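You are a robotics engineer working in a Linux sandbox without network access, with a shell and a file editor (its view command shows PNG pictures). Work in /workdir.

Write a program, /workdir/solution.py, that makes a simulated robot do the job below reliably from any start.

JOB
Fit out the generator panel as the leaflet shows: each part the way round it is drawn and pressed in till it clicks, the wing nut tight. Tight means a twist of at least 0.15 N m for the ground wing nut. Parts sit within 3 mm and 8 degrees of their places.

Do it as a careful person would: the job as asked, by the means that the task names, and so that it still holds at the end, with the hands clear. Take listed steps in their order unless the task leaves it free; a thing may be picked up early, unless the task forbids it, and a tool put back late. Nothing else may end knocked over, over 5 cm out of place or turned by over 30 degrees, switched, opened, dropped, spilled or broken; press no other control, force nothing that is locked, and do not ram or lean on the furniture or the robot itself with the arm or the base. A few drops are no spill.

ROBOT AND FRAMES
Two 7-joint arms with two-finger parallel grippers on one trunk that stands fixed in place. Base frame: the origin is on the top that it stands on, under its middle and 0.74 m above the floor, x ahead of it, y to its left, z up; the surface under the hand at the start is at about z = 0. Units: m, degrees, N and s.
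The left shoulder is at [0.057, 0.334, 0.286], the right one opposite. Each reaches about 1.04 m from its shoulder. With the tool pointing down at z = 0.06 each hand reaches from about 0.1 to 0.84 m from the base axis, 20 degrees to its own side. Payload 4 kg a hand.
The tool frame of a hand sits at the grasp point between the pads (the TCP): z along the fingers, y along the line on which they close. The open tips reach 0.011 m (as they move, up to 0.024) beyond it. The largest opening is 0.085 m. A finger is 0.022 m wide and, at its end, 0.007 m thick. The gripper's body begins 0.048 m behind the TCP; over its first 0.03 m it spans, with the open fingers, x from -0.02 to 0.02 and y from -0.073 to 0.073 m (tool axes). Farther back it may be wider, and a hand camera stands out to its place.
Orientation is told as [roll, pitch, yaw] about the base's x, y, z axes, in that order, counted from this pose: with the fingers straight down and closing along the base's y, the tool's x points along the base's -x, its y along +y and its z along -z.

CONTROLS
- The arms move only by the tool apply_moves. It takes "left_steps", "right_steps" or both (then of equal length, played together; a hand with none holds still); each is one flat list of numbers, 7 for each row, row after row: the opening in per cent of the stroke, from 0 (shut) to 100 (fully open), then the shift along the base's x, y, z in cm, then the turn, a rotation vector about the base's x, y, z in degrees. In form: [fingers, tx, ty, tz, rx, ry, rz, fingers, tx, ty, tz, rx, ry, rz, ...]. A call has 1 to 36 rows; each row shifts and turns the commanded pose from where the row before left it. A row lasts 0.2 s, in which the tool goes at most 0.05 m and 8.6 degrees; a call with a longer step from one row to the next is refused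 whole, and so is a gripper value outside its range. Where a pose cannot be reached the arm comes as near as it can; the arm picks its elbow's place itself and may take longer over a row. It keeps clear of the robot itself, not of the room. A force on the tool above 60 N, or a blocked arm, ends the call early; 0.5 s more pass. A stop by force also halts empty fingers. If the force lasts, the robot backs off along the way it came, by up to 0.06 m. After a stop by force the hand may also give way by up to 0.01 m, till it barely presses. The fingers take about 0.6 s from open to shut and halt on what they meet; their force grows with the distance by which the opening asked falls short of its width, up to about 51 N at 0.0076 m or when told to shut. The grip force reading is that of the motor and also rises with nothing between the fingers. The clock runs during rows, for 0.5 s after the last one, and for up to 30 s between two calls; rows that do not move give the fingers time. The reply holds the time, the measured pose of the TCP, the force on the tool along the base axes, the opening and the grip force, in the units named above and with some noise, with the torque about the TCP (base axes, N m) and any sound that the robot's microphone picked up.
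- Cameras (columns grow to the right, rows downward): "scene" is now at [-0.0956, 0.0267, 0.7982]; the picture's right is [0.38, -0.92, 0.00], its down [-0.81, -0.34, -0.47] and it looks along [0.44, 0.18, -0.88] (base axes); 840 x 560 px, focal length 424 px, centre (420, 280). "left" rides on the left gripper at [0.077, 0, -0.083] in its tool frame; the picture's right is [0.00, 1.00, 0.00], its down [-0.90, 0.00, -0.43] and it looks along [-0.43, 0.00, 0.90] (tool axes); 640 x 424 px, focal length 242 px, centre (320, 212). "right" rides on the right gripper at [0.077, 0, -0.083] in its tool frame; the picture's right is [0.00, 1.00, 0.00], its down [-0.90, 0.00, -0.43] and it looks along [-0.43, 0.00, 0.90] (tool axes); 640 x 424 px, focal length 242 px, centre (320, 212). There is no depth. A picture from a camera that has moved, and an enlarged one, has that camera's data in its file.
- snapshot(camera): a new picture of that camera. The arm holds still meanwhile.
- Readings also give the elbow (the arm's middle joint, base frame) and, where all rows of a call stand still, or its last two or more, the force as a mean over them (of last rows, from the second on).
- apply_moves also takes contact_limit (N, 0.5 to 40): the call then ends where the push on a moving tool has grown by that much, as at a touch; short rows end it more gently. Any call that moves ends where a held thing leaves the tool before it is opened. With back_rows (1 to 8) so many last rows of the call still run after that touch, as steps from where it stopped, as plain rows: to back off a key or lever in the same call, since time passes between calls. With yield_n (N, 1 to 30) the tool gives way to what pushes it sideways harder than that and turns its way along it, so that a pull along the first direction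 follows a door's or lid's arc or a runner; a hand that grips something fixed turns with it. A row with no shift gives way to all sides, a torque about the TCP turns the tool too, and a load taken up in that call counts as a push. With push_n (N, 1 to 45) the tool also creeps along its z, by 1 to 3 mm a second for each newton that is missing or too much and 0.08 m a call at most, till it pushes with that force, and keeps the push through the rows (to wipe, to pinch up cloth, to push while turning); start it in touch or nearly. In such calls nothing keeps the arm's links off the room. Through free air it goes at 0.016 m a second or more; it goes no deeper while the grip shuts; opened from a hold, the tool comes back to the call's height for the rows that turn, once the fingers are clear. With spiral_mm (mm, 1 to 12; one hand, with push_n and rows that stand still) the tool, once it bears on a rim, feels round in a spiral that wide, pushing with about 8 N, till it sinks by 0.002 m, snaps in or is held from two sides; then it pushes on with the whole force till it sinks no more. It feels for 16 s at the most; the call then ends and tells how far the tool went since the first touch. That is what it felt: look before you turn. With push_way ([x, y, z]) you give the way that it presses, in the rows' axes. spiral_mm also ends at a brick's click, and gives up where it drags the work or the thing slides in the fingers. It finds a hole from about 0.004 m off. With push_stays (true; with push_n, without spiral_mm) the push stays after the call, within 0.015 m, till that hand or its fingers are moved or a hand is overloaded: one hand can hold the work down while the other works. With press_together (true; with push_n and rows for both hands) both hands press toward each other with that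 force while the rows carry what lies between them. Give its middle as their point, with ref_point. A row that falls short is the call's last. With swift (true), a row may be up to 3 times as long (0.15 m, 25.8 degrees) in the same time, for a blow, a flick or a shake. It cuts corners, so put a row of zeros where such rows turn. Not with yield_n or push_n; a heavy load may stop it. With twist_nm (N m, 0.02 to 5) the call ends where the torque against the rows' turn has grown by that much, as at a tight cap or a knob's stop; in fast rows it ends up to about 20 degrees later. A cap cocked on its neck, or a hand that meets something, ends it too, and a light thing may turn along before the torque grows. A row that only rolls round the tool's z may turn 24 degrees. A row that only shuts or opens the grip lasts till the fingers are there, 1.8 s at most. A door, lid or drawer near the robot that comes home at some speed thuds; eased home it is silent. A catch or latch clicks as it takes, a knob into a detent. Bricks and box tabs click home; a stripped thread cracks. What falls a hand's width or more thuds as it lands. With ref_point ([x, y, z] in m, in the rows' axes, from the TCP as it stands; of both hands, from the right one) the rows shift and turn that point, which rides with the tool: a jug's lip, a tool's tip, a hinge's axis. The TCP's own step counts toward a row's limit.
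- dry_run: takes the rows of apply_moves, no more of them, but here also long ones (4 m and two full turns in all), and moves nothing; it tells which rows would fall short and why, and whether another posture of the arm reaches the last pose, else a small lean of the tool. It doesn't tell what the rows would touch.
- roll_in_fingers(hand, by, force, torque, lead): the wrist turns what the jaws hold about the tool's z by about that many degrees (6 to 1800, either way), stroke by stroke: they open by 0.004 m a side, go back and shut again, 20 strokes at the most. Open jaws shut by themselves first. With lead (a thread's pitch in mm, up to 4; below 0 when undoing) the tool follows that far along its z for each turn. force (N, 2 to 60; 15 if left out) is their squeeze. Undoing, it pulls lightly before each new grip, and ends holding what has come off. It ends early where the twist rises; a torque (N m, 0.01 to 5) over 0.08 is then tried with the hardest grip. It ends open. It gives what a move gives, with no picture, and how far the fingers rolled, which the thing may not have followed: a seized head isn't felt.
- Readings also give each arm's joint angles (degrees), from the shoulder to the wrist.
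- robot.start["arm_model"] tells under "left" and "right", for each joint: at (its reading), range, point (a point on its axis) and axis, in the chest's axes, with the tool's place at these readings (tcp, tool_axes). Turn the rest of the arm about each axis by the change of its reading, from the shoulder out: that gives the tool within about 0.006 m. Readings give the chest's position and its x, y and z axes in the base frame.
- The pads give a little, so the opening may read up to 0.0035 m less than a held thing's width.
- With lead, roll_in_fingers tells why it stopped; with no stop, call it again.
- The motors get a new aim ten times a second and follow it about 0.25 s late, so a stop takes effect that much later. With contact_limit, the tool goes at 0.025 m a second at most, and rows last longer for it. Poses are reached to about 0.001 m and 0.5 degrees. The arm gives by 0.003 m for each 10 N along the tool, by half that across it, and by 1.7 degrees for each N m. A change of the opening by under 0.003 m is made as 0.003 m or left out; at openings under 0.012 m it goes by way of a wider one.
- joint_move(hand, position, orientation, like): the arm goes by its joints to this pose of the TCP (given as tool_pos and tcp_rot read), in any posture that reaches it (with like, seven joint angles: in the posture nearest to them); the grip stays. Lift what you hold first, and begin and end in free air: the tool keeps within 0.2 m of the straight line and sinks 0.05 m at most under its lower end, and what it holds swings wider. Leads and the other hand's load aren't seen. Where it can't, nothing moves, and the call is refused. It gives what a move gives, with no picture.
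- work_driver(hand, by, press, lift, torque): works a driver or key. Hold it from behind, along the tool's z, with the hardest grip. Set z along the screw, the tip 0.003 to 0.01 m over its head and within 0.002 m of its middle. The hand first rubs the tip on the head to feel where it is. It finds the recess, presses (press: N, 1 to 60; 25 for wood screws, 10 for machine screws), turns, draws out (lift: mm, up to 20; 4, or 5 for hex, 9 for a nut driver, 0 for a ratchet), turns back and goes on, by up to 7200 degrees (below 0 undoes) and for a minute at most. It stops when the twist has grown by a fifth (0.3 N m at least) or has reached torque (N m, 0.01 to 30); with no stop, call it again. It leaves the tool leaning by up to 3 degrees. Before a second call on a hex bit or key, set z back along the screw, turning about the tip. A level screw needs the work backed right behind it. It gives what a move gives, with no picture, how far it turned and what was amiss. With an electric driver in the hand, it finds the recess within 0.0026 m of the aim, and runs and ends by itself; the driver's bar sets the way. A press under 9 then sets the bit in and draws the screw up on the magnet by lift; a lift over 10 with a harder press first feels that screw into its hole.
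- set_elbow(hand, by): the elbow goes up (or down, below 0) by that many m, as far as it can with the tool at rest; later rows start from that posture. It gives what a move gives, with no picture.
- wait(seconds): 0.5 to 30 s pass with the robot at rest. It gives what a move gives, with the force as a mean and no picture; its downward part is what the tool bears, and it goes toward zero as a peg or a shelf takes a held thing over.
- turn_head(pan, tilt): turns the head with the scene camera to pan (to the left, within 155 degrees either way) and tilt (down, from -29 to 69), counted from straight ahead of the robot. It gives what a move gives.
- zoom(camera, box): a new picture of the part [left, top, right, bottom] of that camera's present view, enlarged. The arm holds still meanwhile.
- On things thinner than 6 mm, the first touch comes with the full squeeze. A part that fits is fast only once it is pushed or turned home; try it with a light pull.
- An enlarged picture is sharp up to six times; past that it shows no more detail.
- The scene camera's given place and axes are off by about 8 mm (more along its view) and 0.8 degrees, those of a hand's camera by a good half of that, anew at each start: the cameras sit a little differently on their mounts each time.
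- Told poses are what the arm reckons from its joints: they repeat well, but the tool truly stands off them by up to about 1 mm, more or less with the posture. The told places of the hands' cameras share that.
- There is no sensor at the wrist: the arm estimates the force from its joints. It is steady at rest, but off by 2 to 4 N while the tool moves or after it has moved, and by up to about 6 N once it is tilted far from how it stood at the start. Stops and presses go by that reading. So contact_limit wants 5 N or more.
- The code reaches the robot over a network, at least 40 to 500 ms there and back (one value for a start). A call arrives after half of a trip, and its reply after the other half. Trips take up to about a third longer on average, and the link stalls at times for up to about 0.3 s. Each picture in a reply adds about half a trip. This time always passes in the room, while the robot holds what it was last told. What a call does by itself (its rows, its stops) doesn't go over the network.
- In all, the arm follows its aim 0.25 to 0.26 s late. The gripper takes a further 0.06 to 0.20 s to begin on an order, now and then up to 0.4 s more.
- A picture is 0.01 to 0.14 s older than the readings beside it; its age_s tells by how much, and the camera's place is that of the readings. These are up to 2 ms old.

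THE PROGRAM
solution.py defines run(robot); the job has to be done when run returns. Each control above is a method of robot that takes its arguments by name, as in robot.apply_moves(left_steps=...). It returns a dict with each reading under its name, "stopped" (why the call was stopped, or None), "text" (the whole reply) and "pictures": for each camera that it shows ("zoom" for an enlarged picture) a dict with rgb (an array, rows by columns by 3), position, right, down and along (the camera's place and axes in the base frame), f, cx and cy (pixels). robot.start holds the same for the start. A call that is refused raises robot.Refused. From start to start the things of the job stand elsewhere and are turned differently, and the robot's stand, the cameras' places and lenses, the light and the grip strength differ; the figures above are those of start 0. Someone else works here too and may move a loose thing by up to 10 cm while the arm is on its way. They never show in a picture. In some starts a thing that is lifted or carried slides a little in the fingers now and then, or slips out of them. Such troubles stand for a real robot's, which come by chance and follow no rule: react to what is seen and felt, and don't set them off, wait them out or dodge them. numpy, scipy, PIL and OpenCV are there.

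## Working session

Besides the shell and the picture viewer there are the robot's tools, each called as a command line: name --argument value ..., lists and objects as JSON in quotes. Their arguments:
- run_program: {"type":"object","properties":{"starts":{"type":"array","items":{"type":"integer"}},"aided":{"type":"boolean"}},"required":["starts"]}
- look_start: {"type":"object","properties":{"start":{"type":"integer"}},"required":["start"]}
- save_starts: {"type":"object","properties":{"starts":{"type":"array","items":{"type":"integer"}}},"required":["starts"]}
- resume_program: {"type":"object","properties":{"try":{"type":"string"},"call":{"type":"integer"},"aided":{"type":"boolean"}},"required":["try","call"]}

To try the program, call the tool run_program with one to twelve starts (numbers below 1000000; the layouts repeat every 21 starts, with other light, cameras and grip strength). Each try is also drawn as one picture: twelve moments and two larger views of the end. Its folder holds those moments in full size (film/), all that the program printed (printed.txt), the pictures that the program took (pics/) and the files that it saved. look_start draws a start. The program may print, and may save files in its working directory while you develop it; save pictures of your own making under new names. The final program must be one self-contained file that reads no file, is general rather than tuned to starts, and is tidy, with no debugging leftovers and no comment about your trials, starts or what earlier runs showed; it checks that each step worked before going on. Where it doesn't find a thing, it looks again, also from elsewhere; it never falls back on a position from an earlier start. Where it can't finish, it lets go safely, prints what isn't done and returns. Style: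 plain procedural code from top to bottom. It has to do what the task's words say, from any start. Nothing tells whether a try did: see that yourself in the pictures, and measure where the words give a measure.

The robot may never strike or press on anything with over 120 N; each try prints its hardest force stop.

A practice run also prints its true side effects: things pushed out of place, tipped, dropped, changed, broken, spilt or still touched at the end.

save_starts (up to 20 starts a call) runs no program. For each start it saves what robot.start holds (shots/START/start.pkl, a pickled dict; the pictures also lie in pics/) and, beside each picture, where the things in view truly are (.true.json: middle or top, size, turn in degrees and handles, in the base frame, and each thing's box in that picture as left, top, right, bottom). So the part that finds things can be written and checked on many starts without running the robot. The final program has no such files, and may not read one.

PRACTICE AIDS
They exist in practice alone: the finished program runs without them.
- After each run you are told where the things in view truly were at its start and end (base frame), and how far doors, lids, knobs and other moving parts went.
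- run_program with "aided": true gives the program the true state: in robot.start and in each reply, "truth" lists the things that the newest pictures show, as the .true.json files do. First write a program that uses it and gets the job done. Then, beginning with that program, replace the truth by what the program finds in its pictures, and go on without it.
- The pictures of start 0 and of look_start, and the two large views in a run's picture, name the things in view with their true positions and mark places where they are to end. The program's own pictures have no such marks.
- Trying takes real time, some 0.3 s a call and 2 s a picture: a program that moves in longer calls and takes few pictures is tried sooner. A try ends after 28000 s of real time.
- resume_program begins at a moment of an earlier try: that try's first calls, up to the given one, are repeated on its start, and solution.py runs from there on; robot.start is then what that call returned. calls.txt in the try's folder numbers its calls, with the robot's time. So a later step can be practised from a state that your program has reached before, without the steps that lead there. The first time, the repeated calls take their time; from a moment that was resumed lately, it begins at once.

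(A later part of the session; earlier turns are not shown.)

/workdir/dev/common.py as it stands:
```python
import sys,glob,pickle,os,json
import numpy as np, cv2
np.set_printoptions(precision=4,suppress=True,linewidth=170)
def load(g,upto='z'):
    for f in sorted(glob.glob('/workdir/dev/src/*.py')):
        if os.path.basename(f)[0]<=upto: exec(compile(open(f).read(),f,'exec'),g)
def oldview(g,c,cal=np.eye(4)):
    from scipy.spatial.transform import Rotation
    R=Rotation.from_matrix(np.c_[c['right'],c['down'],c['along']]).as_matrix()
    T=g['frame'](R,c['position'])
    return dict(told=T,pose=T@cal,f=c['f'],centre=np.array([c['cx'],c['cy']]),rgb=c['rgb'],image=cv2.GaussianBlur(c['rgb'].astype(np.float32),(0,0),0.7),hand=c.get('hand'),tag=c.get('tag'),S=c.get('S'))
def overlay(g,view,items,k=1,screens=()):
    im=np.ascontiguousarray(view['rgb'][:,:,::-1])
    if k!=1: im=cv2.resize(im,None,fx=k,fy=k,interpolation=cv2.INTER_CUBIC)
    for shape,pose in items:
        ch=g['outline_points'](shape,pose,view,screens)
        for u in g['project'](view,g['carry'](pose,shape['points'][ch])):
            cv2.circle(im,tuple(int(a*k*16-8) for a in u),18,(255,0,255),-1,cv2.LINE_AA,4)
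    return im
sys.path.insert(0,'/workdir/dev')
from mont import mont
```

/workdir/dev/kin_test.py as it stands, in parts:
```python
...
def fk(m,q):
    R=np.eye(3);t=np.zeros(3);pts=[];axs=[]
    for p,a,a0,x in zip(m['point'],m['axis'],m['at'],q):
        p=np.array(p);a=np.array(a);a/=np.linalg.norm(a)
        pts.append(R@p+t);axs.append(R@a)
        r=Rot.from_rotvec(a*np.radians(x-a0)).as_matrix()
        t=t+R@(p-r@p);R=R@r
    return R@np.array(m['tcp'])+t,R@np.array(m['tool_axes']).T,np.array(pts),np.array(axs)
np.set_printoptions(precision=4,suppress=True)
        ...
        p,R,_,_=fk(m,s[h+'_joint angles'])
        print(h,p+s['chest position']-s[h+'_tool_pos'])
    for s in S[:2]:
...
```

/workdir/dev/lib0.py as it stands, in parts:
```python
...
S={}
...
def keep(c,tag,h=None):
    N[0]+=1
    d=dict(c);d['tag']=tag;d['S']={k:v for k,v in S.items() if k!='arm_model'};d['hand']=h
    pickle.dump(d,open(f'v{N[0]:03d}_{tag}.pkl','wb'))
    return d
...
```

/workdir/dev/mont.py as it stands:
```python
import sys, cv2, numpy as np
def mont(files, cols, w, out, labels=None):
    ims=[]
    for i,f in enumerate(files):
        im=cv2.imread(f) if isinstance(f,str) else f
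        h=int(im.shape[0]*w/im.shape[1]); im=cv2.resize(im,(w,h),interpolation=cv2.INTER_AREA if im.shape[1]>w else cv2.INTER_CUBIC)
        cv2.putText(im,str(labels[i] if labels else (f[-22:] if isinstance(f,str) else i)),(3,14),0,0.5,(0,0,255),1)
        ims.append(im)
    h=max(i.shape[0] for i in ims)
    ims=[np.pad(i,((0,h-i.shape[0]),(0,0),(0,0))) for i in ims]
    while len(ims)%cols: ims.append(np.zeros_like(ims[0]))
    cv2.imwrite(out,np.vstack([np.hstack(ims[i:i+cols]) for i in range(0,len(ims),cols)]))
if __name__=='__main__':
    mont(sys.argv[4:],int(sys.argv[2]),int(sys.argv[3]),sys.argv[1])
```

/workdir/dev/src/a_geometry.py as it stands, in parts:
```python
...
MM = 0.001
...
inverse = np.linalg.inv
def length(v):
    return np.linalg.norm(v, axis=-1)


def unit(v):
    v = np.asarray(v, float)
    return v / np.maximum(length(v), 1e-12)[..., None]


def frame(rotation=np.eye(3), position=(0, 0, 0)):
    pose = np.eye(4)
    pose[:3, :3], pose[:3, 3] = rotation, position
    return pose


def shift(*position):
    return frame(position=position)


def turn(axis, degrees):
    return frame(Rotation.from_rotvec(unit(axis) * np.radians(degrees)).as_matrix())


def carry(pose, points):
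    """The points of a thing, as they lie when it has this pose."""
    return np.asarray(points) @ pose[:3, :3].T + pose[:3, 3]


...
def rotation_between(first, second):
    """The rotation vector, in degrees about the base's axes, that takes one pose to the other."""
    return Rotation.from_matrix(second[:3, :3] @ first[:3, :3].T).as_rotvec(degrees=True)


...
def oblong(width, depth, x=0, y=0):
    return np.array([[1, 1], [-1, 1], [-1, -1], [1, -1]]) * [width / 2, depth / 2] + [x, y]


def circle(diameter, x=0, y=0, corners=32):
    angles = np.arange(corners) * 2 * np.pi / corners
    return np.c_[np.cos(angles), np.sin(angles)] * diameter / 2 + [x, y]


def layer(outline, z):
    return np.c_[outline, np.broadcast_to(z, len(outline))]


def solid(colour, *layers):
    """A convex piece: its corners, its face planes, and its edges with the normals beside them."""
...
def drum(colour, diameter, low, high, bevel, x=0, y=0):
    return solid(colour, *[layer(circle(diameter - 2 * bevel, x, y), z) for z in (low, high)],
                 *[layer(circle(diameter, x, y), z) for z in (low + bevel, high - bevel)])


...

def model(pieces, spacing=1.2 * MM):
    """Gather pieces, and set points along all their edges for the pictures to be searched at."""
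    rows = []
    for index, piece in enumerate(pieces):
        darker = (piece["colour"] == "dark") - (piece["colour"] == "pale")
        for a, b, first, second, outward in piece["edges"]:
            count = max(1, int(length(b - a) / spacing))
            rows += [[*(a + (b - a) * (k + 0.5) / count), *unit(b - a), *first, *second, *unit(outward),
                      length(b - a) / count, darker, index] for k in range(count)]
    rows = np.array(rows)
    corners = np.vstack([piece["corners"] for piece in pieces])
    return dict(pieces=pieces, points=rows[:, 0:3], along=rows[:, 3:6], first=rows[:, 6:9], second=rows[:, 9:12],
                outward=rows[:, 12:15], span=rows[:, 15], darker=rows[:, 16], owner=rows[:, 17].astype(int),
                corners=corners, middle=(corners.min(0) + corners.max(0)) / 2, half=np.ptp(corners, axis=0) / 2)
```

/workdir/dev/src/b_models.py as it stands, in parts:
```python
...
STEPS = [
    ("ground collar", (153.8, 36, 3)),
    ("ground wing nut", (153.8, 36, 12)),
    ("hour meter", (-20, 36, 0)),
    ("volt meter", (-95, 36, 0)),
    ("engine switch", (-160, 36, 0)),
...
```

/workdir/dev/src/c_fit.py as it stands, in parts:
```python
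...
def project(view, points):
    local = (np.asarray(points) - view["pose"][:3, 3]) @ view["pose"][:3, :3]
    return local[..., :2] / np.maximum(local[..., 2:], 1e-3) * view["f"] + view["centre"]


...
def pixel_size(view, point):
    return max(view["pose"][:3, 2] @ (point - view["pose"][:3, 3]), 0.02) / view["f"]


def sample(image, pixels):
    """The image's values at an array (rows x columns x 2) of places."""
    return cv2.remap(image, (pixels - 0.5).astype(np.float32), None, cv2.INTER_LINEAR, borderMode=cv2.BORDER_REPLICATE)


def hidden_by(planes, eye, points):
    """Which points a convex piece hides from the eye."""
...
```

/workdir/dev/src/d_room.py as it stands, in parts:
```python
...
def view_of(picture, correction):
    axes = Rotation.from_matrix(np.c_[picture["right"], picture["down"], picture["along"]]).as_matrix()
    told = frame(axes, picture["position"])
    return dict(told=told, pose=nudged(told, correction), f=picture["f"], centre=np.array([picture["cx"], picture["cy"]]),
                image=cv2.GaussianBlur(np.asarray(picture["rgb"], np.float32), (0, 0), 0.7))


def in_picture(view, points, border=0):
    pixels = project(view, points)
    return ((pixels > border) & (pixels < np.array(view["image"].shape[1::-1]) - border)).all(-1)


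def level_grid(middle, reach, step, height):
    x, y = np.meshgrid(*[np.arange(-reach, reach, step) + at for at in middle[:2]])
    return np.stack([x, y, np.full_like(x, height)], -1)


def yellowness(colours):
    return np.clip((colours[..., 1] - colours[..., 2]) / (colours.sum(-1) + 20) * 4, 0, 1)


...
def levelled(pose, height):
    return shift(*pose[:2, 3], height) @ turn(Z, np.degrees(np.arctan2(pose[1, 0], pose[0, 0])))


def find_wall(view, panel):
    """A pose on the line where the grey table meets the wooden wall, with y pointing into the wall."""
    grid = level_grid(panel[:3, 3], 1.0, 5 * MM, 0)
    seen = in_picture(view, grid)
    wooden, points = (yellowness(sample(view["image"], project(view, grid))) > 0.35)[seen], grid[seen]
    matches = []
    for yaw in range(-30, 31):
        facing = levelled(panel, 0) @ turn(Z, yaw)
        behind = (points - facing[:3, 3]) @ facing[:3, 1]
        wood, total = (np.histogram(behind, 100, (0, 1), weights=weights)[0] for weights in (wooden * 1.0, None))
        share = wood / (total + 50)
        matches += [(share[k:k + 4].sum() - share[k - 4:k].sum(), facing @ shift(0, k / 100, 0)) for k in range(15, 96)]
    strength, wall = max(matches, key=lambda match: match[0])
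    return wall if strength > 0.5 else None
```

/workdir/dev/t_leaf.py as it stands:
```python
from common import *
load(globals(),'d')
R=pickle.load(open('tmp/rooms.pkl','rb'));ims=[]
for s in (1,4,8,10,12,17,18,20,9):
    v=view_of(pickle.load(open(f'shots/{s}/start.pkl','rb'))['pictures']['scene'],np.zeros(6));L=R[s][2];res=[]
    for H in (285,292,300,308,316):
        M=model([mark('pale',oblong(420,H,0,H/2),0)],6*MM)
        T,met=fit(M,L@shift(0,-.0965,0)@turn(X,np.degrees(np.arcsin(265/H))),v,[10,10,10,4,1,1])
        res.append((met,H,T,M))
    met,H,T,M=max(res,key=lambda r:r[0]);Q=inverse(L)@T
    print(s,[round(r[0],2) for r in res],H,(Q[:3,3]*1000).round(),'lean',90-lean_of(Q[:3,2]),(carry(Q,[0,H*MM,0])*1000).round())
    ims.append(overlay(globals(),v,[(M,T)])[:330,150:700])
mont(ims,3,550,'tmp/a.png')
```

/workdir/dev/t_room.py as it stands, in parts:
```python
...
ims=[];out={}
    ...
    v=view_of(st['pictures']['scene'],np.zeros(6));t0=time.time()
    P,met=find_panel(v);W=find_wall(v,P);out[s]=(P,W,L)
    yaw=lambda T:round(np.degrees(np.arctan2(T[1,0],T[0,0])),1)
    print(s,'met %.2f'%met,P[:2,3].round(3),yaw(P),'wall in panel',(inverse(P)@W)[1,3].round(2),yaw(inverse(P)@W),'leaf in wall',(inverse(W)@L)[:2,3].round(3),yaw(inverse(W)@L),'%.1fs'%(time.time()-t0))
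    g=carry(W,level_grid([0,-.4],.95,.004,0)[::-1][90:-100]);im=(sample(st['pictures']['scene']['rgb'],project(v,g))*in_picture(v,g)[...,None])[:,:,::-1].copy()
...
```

View /workdir/tmp/b.png

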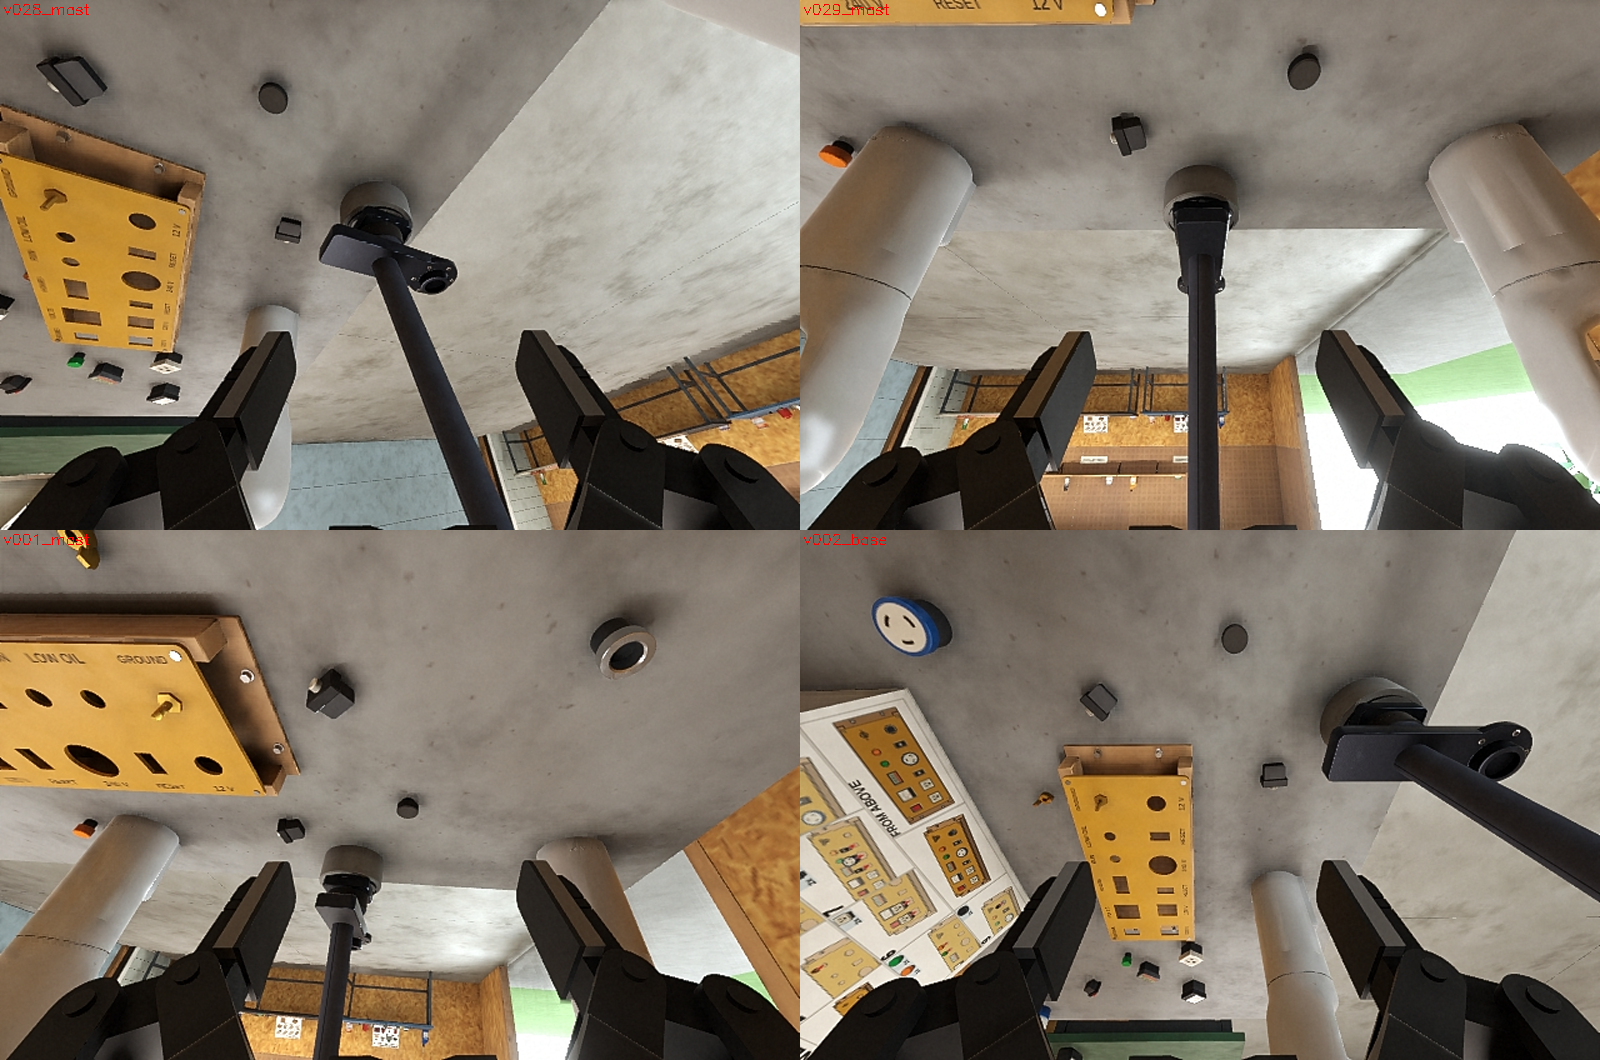

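```bash
cd /workdir; sed -i "s/im=np.ascontiguousarray(view\['rgb'\]\[:,:,::-1\])/im=np.ascontiguousarray((view['rgb'] if 'rgb' in view else view['image'].astype(np.uint8))[:,:,::-1])/" dev/common.py; python3 dev/t_leaf.py | sed 's/np.float64//g'; cat > dev/t_mast.py <<'EOF'
from common import *
load(globals(),'d')
cal=pickle.load(open('tmp/cal0.pkl','rb'))
fs=['runs/008_start0/v028_mast.pkl','runs/008_start0/v029_mast.pkl','runs/007_start0/v001_mast.pkl','runs/007_start0/v002_base.pkl']
V=[view_of(c,cal[c['hand']]) for c in [pickle.load(open(f,'rb')) for f in fs]]
def tri(obs):
    s=least_squares(lambda p:np.concatenate([project(V[i],p)-np.array(u)/1.25 for i,u in obs]),[0,0,.05]);return (s.x*1000).round(),abs(s.fun).max().round(1)
print(tri([(0,(334,227)),(3,(537,199))]),tri([(0,(320,262)),(3,(525,247))]),tri([(0,(457,272)),(3,(732,213))]),tri([(0,(385,262)),(3,(607,226)),(1,(402,258))]))
M=model([drum('',90,0,32,1,0,0),solid('',*[layer(oblong(160,52,-40,0),z) for z in (80,105)]),drum('',32,100,700,1,-20,0),drum('',94,0,280,1,60,330),drum('',94,0,280,1,60,-330)],4*MM)
st=pickle.load(open('shots/0/start.pkl','rb'))
mont([overlay(globals(),v,[(M,np.eye(4))]) for v in V],2,800,'tmp/b.png')
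EOF
python3 dev/t_mast.py
```

```text
1 [(0.64), (0.88), (0.89), (0.86), (0.68)] 300 [ 13. -94.   6.] lean 29.33050095949661 [ 12.  53. 268.]
4 [(0.87), (0.9), (0.91), (0.89), (0.78)] 300 [  -1. -113.    2.] lean 30.355632181359717 [ -0.  38. 261.]
8 [(0.69), (0.64), (0.85), (0.79), (0.75)] 300 [ -5. -92.  21.] lean 28.752626254076368 [ -5.  53. 284.]
10 [(0.65), (0.7), (0.83), (0.76), (0.65)] 300 [   5. -101.    8.] lean 29.318669572769515 [  3.  46. 269.]
12 [(0.7), (0.7), (0.89), (0.83), (0.8)] 300 [  -4. -112.   12.] lean 29.72470700446295 [ -0.  37. 273.]
17 [(0.73), (0.85), (0.86), (0.84), (0.63)] 300 [  -3. -114.   -2.] lean 30.000321767032226 [  2.  36. 258.]
18 [(0.67), (0.76), (0.89), (0.83), (0.72)] 300 [  -6. -107.   21.] lean 29.242788202319936 [ -6.  39. 283.]
20 [(0.77), (0.9), (0.91), (0.9), (0.86)] 300 [-14. -87.  -5.] lean 29.362617350098475 [-10.  60. 257.]
9 [(0.95), (0.98), (0.98), (0.97), (0.92)] 300 [   9. -101.  -10.] lean 30.279309439348303 [  4.  50. 249.]
(array([ 75., -28., 101.]), np.float64(0.2)) (array([ 74.,  22., 107.]), np.float64(1.6)) (array([-119.,  -12.,   97.]), np.float64(1.7)) (array([ -1.,  -1., 103.]), np.float64(1.3))
```

View /workdir/tmp/b.png

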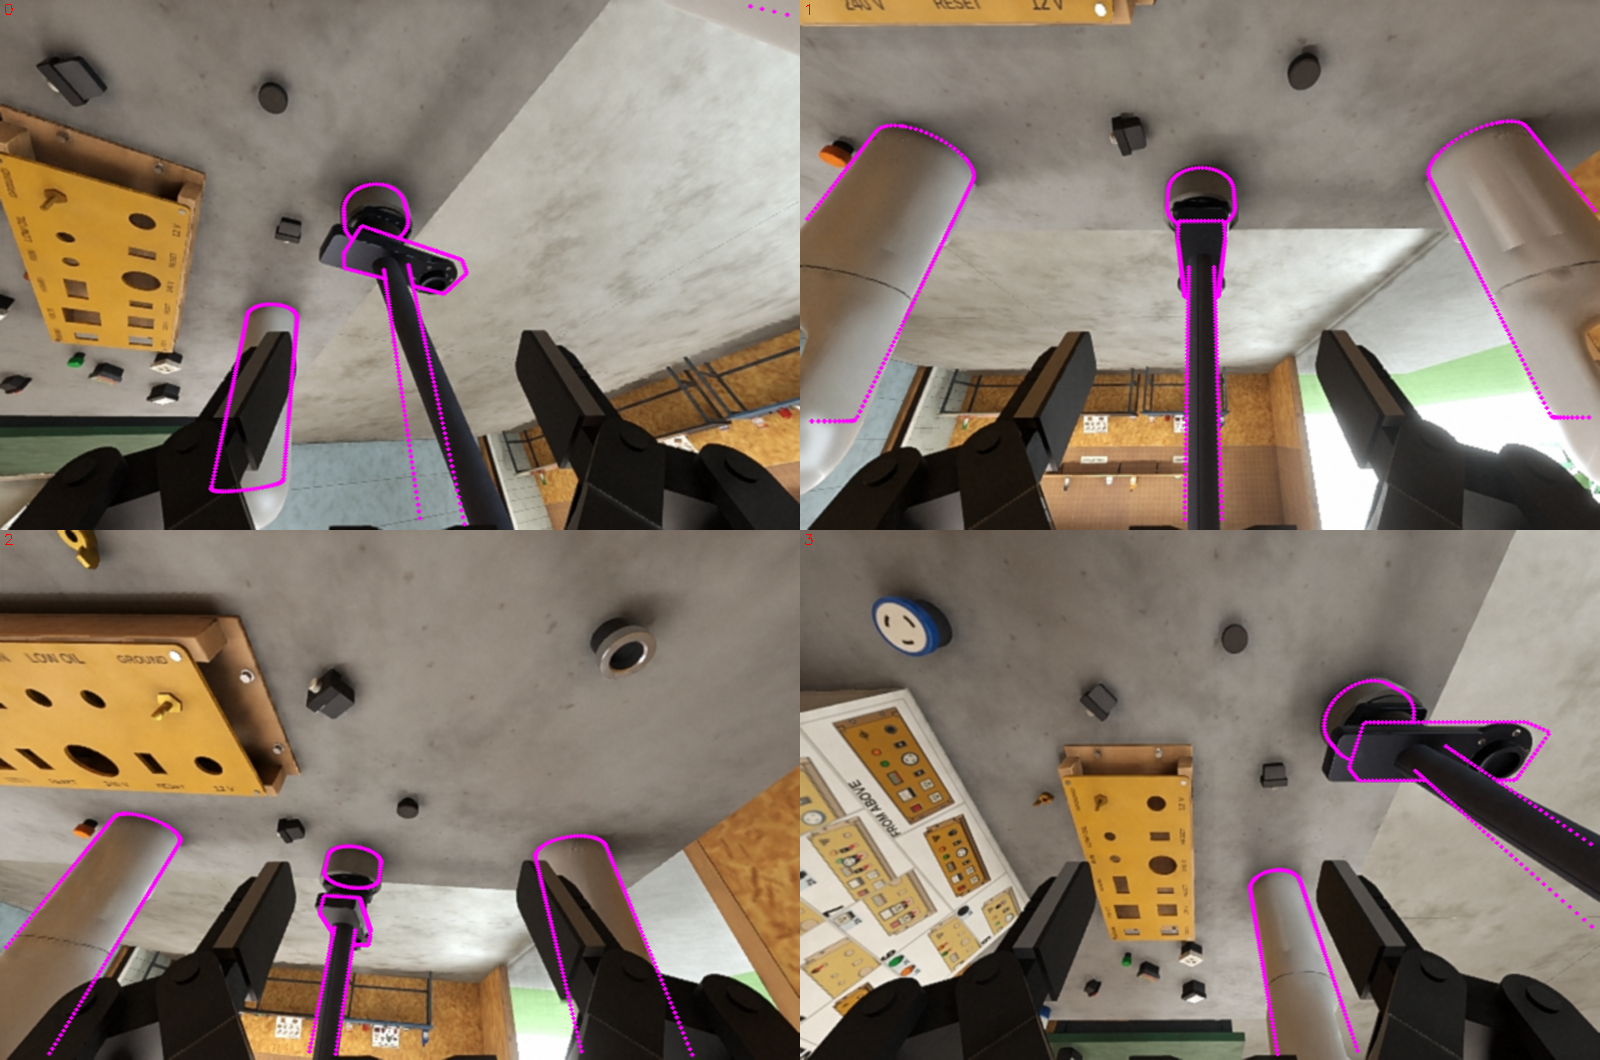

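```bash
cd /workdir; python3 - <<'EOF'
s=open('dev/src/d_room.py').read()
i=s.index('def find_wall(')
s=s[:i]+'''def find_leaflet(view, panel):
    """The pose of the middle of the leaflet's foot, and the share of its outline that the view bears out."""
    white = np.log(view["image"].min(2) + 10)
    points, outward = LEAFLET_FACE["points"][::4], LEAFLET_FACE["outward"][::4]
    places = level_grid([0, 0.35], 0.4, 8 * MM, 0)[20:70].reshape(-1, 1, 3)
    matches = []
    for yaw in range(-24, 25, 3):
        inside, outside = (carry(levelled(panel, 0), places + carry(turn(Z, yaw), points + side * outward))
                           for side in (-7 * MM, 10 * MM))
        paler = sample(white, project(view, inside)) - sample(white, project(view, outside))
        match = (np.clip(paler, -0.2, 0.4) * in_picture(view, outside)).mean(1)
        matches.append((match.max(), levelled(panel, 0) @ shift(*places[match.argmax(), 0]) @ turn(Z, yaw)))
    fits = [fit(LEAFLET_FACE, pose, view, [8, 8, 4, 0.5, 0.5, 2]) for _, pose in sorted(matches, key=lambda m: -m[0])[:3]]
    pose, met = max(fits, key=lambda found: found[1])
    return levelled(pose, 0), met


def find_wall(view, panel, leaflet):
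    """A pose on the line where the grey table meets the wooden wall, with y pointing into the wall."""
    grid = level_grid([0, 0.5], 0.8, 5 * MM, 0)[90:]
    points = carry(levelled(panel, 0), grid)
    seen = in_picture(view, points) & ~hidden_by(placed(LEAFLET["planes"], leaflet, 15 * MM), view["pose"][:3, 3],
                                                 points.reshape(-1, 3)).reshape(grid.shape[:2])
    wooden = yellowness(sample(view["image"], project(view, points))) > 0.35
    rise = ((wooden[6:] * 1.0 - wooden[:-6]) * (seen[6:] & seen[:-6])).sum(1)
    row = ndimage.uniform_filter1d(rise, 5).argmax()
    return levelled(panel, 0) @ shift(0, grid[row + 3, 0, 1], 0) if rise[row] > 20 else None
'''
open('dev/src/d_room.py','w').write(s)
s=open('dev/src/a_geometry.py').read()
s=s.replace('''def model(pieces''','''def placed(planes, pose, margin=0.0):
    """The face planes of a convex piece that has this pose and is grown by the margin."""
    return planes @ inverse(pose) - [0, 0, 0, margin]


def model(pieces''')
open('dev/src/a_geometry.py','w').write(s)
s=open('dev/src/b_models.py').read()
s+='''FIXTURE = [solid("any", *[layer(oblong(384, 172), z) for z in (-42, 0)]),
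           solid("any", *[layer(oblong(444, 176), z) for z in (-42, -29)]),
           drum("any", 7, 0, 23, 1, *STEPS[0][1][:2])]

# The leaflet is a card that stands like a tent; its origin is the middle of its foot.
LEAFLET = solid("pale", *[np.array([[x, 0, 0], [x, 146, 263], [x, 195, 0]]) for x in (-210, 210)])
LEAFLET_CORNERS = np.array([[210, 0, 0], [210, 146, 263], [-210, 146, 263], [-210, 0, 0]]) * MM
LEAFLET_FACE = model([dict(colour="pale", corners=LEAFLET_CORNERS, planes=None,
                           edges=[[a, b, -Y, Y, (a + b) / 2 - LEAFLET_CORNERS.mean(0)]
                                  for a, b in zip(LEAFLET_CORNERS, np.roll(LEAFLET_CORNERS, -1, axis=0))])], 5 * MM)
'''
open('dev/src/b_models.py','w').write(s)
s=open('dev/t_room.py').read()
s=s.replace("W=find_wall(v,P);out[s]=(P,W,L)","F,m2=find_leaflet(v,P);W=find_wall(v,P,F);out[s]=(P,W,L@shift(0,-.097,0))")
s=s.replace("'leaf in wall',(inverse(W)@L)[:2,3].round(3),yaw(inverse(W)@L)","'leaf %.2f'%m2,(inverse(P)@F)[:2,3].round(3),'err',(inverse(out[s][2])@F)[:2,3].round(3),yaw(inverse(L)@F)")
open('dev/t_room.py','w').write(s)
EOF
python3 dev/t_room.py 0 40
cat > dev/src/e_arms.py <<'EOF'


# ---------------------------------------------------------------- the arms and the room that they need

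HANDS = ("left", "right")
POINTING_DOWN = np.diag([-1.0, 1, -1])
UPPER_ARM, FOREARM, WRIST_TO_TOOL = 0.4208, 0.3144, 0.3095
JOINT_SIGNS = {"left": np.array([-1, 1, 1, 1, 1, 1, 1]), "right": np.array([1, 1, -1, 1, -1, 1, -1])}
SWIVELS = np.radians(np.arange(-70, 71, 10))
WIDEST = 85 * MM
CAMERA_MOUNT = frame(Rotation.from_matrix(np.c_[Y, [-0.9026, 0, -0.4305], [-0.4305, 0, 0.9026]]).as_matrix(),
                     [0.077, 0, -0.083])
MAST = [drum("any", 94, 0, 80, 1), solid("any", *[layer(oblong(200, 56, -22), z) for z in (75, 110)]),
        solid("any", layer(circle(36, corners=8), 100), layer(circle(90, -140, corners=8), 720)),
        solid("any", *[layer(circle(240, -150, corners=8), z) for z in (700, 900)])]


def arm_of(start, hand):
    """One arm's joint axes in the base frame, as they stand at the start's readings."""
    told = start["arm_model"][hand]
    chest = np.array(start["chest position"])
    points = np.array(told["point"]) + chest
    return dict(at=np.array(told["at"]), limits=np.array(told["range"]), points=points, axes=unit(told["axis"]),
                shoulder=np.array([*points[0, :2], points[1, 2]]), signs=JOINT_SIGNS[hand],
                tool=frame(Rotation.from_matrix(np.transpose(told["tool_axes"])).as_matrix(), told["tcp"] + chest))


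def forward(arm, joints):
    """The tool's poses for rows of joint angles, with the places and axes of the joints."""
    pose = np.tile(np.eye(4), (len(joints), 1, 1))
    places, axes = [], []
    for point, axis, angles in zip(arm["points"], arm["axes"], np.radians(joints - arm["at"]).T):
        places.append(pose[:, :3, :3] @ point + pose[:, :3, 3])
        axes.append(pose[:, :3, :3] @ axis)
        link = np.tile(np.eye(4), (len(joints), 1, 1))
        link[:, :3, :3] = Rotation.from_rotvec(angles[:, None] * axis).as_matrix()
        link[:, :3, 3] = point - link[:, :3, :3] @ point
        pose = pose @ link
    return pose @ arm["tool"], np.stack(places, 1), np.stack(axes, 1)


def ball_joint(rotations):
    return np.stack([np.arctan2(rotations[..., 1, 2], rotations[..., 0, 2]), np.arccos(np.clip(rotations[..., 2, 2], -1, 1)),
                     np.arctan2(rotations[..., 2, 1], -rotations[..., 2, 0])], -1)


def postures(arm, tools):
    """For each tool pose, joint angles for every swivel of the elbow and either bend of the wrist.

    The arm is taken to have a ball joint at its shoulder and its wrist.  Returns the angles, the
    elbows' places and how many degrees each posture has to spare (below zero where it can't be had)."""
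    wrists = tools[:, None, :3, 3] - WRIST_TO_TOOL * tools[:, None, :3, 2]
    span = length(wrists - arm["shoulder"])[..., None]
    line = (wrists - arm["shoulder"]) / span
    along = np.minimum((UPPER_ARM ** 2 - FOREARM ** 2 + span ** 2) / (2 * span), UPPER_ARM - 1e-4)
    up = unit(Z - line * line[..., 2:])
    aside = np.cos(SWIVELS)[:, None] * up + np.sin(SWIVELS)[:, None] * np.cross(line, up)
    elbows = arm["shoulder"] + along * line + np.sqrt(UPPER_ARM ** 2 - along ** 2) * aside
    upper, lower = unit(elbows - arm["shoulder"]), unit(wrists - elbows)
    hinge = unit(np.cross(upper, lower))
    upper_axes, lower_axes = (np.stack([np.cross(hinge, link), hinge, link], -1) for link in (upper, lower))
    bend = np.arccos(np.clip((upper * lower).sum(-1, keepdims=True), -1, 1))
    wrist = ball_joint(lower_axes.swapaxes(-1, -2) @ tools[:, None, :3, :3] * [-1, -1, 1])
    joints = np.concatenate([np.concatenate([ball_joint(upper_axes), bend, way], -1)
                             for way in (wrist, wrist * [1, -1, 1] + [np.pi, 0, np.pi])], 1)
    joints = (np.degrees(joints) * arm["signs"] + 180) % 360 - 180
    spare = np.minimum(joints - arm["limits"][:, 0], arm["limits"][:, 1] - joints) - [8, 0, 8, 0, 8, 0, 8]
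    spare = np.minimum(spare.min(-1), np.minimum(joints[..., 3] - 16, np.abs(joints[..., 5]) - 6))
    return joints, np.tile(elbows, (1, 2, 1)), np.where(span[..., 0] < UPPER_ARM + FOREARM, spare, -1)


def exact_joints(arm, tool, joints):
    """The joint angles nearest to the given ones that put the real arm's tool at this pose."""
    for _ in range(4):
        (reached,), (places,), (axes,) = forward(arm, joints[None])
        slopes = np.hstack([np.cross(axes, reached[:3, 3] - places), axes]).T
        miss = np.r_[tool[:3, 3] - reached[:3, 3], np.radians(rotation_between(reached, tool))]
        joints = joints + np.degrees(slopes.T @ np.linalg.solve(slopes @ slopes.T + 1e-5 * np.eye(6), miss))
    return joints


def tip_reach(gap):
    """How far the fingertips stand beyond the tool's origin at this opening."""
    return np.interp(gap, [0, 0.0206, 0.0427, 0.064, 0.085], [0.024, 0.0243, 0.0222, 0.0183, 0.0111])


def hand_balls(gap):
    """Balls (x, y, z, radius) in the tool's frame that make up the hand; the pads are marked by their corners."""
    inner, tip = gap / 2 / MM, tip_reach(gap) / MM
    balls = []
    for side in (1, -1):
        balls += [[x, side * (inner + out), tip - back, 0] for x in (-11, 0, 11)
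                  for out, back in ((0, 0), (7, 0), (14, 7), (14, 18), (14, 30), (0, 14))]
        balls += [[x, side * y, z, 12] for x in (-6, 6) for y, z in (
            (inner + 13, tip - 42), (inner + 20, tip - 56), (40 + inner / 2, -55), (38 + inner / 2, -72), (40, -90))]
        balls += [[62, side * 28, -168, 19]]
    balls += [[0, y, -68, 21] for y in (-20, 0, 20)] + [[0, 0, z, 42] for z in (-105, -135, -170, -205, -240, -275)]
    balls += [[80, 0, -112, 19], [62, 0, -168, 19], [55, 0, -140, 16], [-38, 0, -115, 23], [0, 0, -310, 50]]
    return np.array(balls) * MM


def link_balls(shoulder, elbows, wrists):
    """Balls along the upper arm and the forearm."""
    shares = np.linspace(0.25, 1, 6)[:, None]
    elbows, wrists = elbows[..., None, :], wrists[..., None, :]
    middles = np.concatenate([shoulder + shares * (elbows - shoulder), elbows + (shares - 0.1) * (wrists - elbows)], -2)
    return np.concatenate([middles, np.full_like(middles[..., :1], 0.052)], -1)


def carry_balls(tools, balls):
    middles = balls[:, :3] @ tools[:, :3, :3].swapaxes(1, 2) + tools[:, None, :3, 3]
    return np.concatenate([middles, np.broadcast_to(balls[:, 3:], (*middles.shape[:2], 1))], -1)
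EOF
cat > dev/t_hand.py <<'EOF'
from common import *
load(globals(),'e')
cal=pickle.load(open('tmp/cal0.pkl','rb'));ims=[]
st=pickle.load(open('shots/0/start.pkl','rb'))
for f in ['v019_hand_side','v021_hand_front100','v023_hand_front50','v025_hand_front0','v027_hand_side0','v024_own50']:
    c=pickle.load(open(f'runs/008_start0/{f}.pkl','rb'));v=view_of(c,cal[c['hand']]);S=c['S'];im=c['rgb'][:,:,::-1].copy();im=cv2.resize(im,None,fx=1.5,fy=1.5)
    h=[h for h in HANDS if (h!=c['hand'])!=('own' in f)][0]
    T=frame(Rotation.from_euler('xyz',S[h+'_tcp_rot'],degrees=True).as_matrix()@POINTING_DOWN,S[h+'_tool_pos'])
    arm=arm_of(st,h);q=np.array(S[h+'_joint angles']);t,pl,ax=forward(arm,q[None])
    Q,E,sp=postures(arm,T[None]);i=np.abs(Q[0]-q).max(1).argmin()
    print((t[0]-T)[:3,3]*1000,q,Q[0,i].round(1),exact_joints(arm,T,Q[0,i]).round(1),sp[0,i])
    for b in np.vstack([carry_balls(T[None],hand_balls(S[h+'_finger_gap']))[0],link_balls(arm['shoulder'],pl[0,3],pl[0,5])]):
        if (b[:3]-v['pose'][:3,3])@v['pose'][:3,2]>b[3]+.03: cv2.circle(im,tuple(int(a*1.5) for a in project(v,b[:3])),max(1,int(1.5*b[3]/pixel_size(v,b[:3]))),(255,0,255),1)
    ims.append(im)
mont(ims,2,960,'tmp/b.png')
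EOF
python3 dev/t_hand.py
```

```text
0 met 0.87 [0.289 0.247] -89.6 wall in panel 0.48 -0.0 leaf 0.65 [0.069 0.265] err [-0.007  0.019] -0.3 1.6s
1 met 0.82 [ 0.502 -0.002] -0.3 wall in panel 0.47 -0.0 leaf 0.89 [0.049 0.21 ] err [0.015 0.004] -0.4 1.7s
2 met 0.81 [0.48  0.016] 1.1 wall in panel 0.47 -0.0 leaf 0.74 [0.067 0.202] err [-0.016  0.022] 0.3 1.6s
3 met 0.87 [0.293 0.165] -90.6 wall in panel 0.46 -0.0 leaf 0.87 [0.064 0.216] err [-0.014 -0.003] -1.1 1.5s
4 met 0.86 [ 0.488 -0.02 ] -0.3 wall in panel 0.46 0.0 leaf 0.90 [0.038 0.225] err [-0.002 -0.016] -0.9 1.5s
5 met 0.89 [0.355 0.216] -135.4 wall in panel 0.46 0.0 leaf 0.86 [-0.071  0.197] err [-0.003  0.003] 0.1 1.5s
6 met 0.90 [0.292 0.14 ] -135.2 wall in panel 0.48 -0.0 leaf 0.87 [-0.108  0.237] err [-0.006  0.015] 0.4 1.5s
7 met 0.87 [0.289 0.2  ] -89.2 wall in panel 0.47 -0.0 leaf 0.85 [-0.098  0.231] err [-0.001 -0.007] 0.8 1.5s
8 met 0.87 [0.304 0.205] -89.7 wall in panel 0.48 0.0 leaf 0.68 [-0.058  0.243] err [-0.01   0.035] 0.0 1.5s
9 met 0.82 [0.38  0.007] -179.6 wall in panel 0.46 -0.0 leaf 0.94 [-0.103  0.193] err [ 0.011 -0.005] 0.4 1.5s
10 met 0.89 [0.293 0.246] -89.4 wall in panel 0.47 -0.0 leaf 0.83 [-0.018  0.25 ] err [ 0.004 -0.002] 0.3 1.5s
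11 met 0.83 [0.249 0.214] -90.5 wall in panel 0.48 0.0 leaf 0.87 [0.102 0.226] err [-0.013  0.003] -0.9 1.5s
12 met 0.87 [0.282 0.205] -90.2 wall in panel 0.46 0.0 leaf 0.89 [-0.037  0.23 ] err [-0.004 -0.014] -0.4 1.7s
13 met 0.86 [0.291 0.207] -89.5 wall in panel 0.46 0.0 leaf 0.87 [-0.051  0.243] err [-0.007 -0.005] 0.5 1.7s
14 met 0.85 [0.298 0.197] -89.2 wall in panel 0.46 0.0 leaf 0.75 [0.034 0.211] err [0.003 0.005] 0.8 1.7s
15 met 0.91 [0.294 0.291] -90.3 wall in panel 0.47 0.0 leaf 0.82 [0.079 0.199] err [ 0.01  -0.001] -0.4 1.7s
16 met 0.92 [0.351 0.205] -135.9 wall in panel 0.46 0.0 leaf 0.86 [0.027 0.204] err [0.009 0.008] -0.4 1.8s
17 met 0.86 [ 0.478 -0.022] -1.2 wall in panel 0.46 -0.0 leaf 0.85 [-0.007  0.253] err [-0.004 -0.017] -1.8 1.6s
18 met 0.91 [0.287 0.305] -89.4 wall in panel 0.48 -0.0 leaf 0.73 [-0.038  0.252] err [-0.019  0.019] 1.0 1.6s
19 met 0.79 [0.399 0.005] 180.0 wall in panel 0.6 -0.0 leaf 0.80 [-0.004  0.181] err [-0.01   0.002] -0.2 1.6s
20 met 0.87 [0.472 0.003] -0.1 wall in panel 0.47 0.0 leaf 0.90 [-0.071  0.209] err [-0.014  0.009] -0.6 1.6s
21 met 0.91 [0.289 0.263] -88.9 wall in panel 0.48 0.0 leaf 0.81 [0.081 0.238] err [-0.015 -0.007] 0.0 1.6s
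22 met 0.86 [ 0.476 -0.017] 0.1 wall in panel 0.46 0.0 leaf 0.86 [0.047 0.208] err [-0.015 -0.013] 0.5 1.6s
23 met 0.69 [ 0.506 -0.008] 0.1 wall in panel 0.48 -0.0 leaf 0.64 [0.055 0.209] err [0.001 0.004] -0.9 1.5s
24 met 0.88 [0.286 0.153] -89.6 wall in panel 0.47 0.0 leaf 0.87 [0.066 0.215] err [-0.003 -0.01 ] 0.1 1.5s
25 met 0.87 [ 0.488 -0.008] -0.0 wall in panel 0.46 0.0 leaf 0.84 [0.04  0.226] err [-0.002 -0.004] -0.3 1.7s
26 met 0.90 [0.335 0.217] -134.8 wall in panel 0.47 -0.0 leaf 0.82 [-0.071  0.199] err [ 0.009 -0.009] 0.8 1.8s
27 met 0.92 [0.284 0.146] -135.2 wall in panel 0.47 0.0 leaf 0.98 [-0.107  0.235] err [-0.005  0.003] 0.0 1.7s
28 met 0.87 [0.304 0.21 ] -89.3 wall in panel 0.48 0.0 leaf 0.62 [-0.098  0.241] err [-0.012  0.019] 3.6 1.7s
29 met 0.88 [0.282 0.208] -90.4 wall in panel 0.46 -0.0 leaf 0.77 [-0.058  0.217] err [-0.004 -0.013] -0.3 1.8s
30 met 0.77 [ 0.393 -0.015] 179.9 wall in panel 0.48 0.0 leaf 0.95 [-0.108  0.198] err [-0.005  0.023] 0.2 1.5s
31 met 0.91 [0.286 0.242] -89.6 wall in panel 0.47 -0.0 leaf 0.75 [-0.018  0.249] err [ 0.009 -0.009] -0.1 1.6s
32 met 0.88 [0.247 0.204] -89.7 wall in panel 0.45 0.0 leaf 0.84 [0.103 0.226] err [-0.006  0.003] -0.1 1.6s
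33 met 0.89 [0.301 0.198] -91.1 wall in panel 0.46 -0.0 leaf 0.91 [-0.035  0.231] err [0.007 0.007] -1.1 1.6s
34 met 0.88 [0.3   0.206] -90.4 wall in panel 0.46 0.0 leaf 0.79 [-0.054  0.243] err [-0.005  0.005] 0.0 1.6s
35 met 0.88 [0.281 0.193] -89.8 wall in panel 0.44 0.0 leaf 0.65 [0.032 0.208] err [ 0.007 -0.016] 0.4 1.7s
36 met 0.95 [0.301 0.316] -89.7 wall in panel 0.48 -0.0 leaf 0.84 [0.079 0.199] err [-0.017  0.006] 0.4 1.6s
37 met 0.93 [0.337 0.22 ] -135.6 wall in panel 0.46 0.0 leaf 0.88 [0.027 0.203] err [ 0.008 -0.013] -0.3 1.6s
38 met 0.88 [ 0.469 -0.004] 0.2 wall in panel 0.47 0.0 leaf 0.82 [-0.012  0.252] err [-0.023  0.   ] -0.1 1.7s
39 met 0.92 [0.298 0.294] -90.7 wall in panel 0.47 0.0 leaf 0.82 [-0.023  0.228] err [0.011 0.002] -0.7 1.8s
[-0.0467  0.22    0.4098] [ -0.9  17.8 -37.6 100.5  12.1  65.8 139.5] [  3.5  15.7 -31.5 101.6   9.3  65.3 142. ] [  3.7  16.7 -31.3 100.7   9.8  65.3 141.9] 25.0263620391205
[0.231  0.2114 0.3521] [ -0.7  17.6 -36.8 100.5  11.3  65.7  50.7] [  3.1  15.7 -31.5 101.5   8.7  65.4  52.9] [  3.3  16.7 -31.3 100.7   9.2  65.4  52.8] 43.514109374853774
[-0.446  -0.1494 -0.0369] [ -0.7  17.6 -36.8 100.6  11.3  65.7  50.7] [  3.1  15.7 -31.5 101.5   8.7  65.4  52.9] [  3.3  16.7 -31.3 100.7   9.2  65.4  52.8] 43.50202032405633
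[-0.446  -0.0494 -0.0369] [ -0.7  17.6 -36.8 100.6  11.3  65.7  50.7] [  3.1  15.7 -31.5 101.5   8.7  65.4  52.9] [  3.2  16.7 -31.3 100.7   9.2  65.4  52.9] 43.49408669277443
[-0.3155  0.1019  0.1086] [ -2.   17.9 -38.6 100.6  12.   65.7 140. ] [  3.   15.7 -31.6 101.6   8.8  65.3 142.8] [  3.2  16.6 -31.3 100.7   9.3  65.3 142.7] 24.242593704201852
[-0.446  -0.1494 -0.0369] [ -0.7  17.6 -36.8 100.6  11.3  65.7  50.7] [  3.1  15.7 -31.5 101.5   8.7  65.4  52.9] [  3.3  16.7 -31.3 100.7   9.2  65.4  52.8] 43.50202032405633
```

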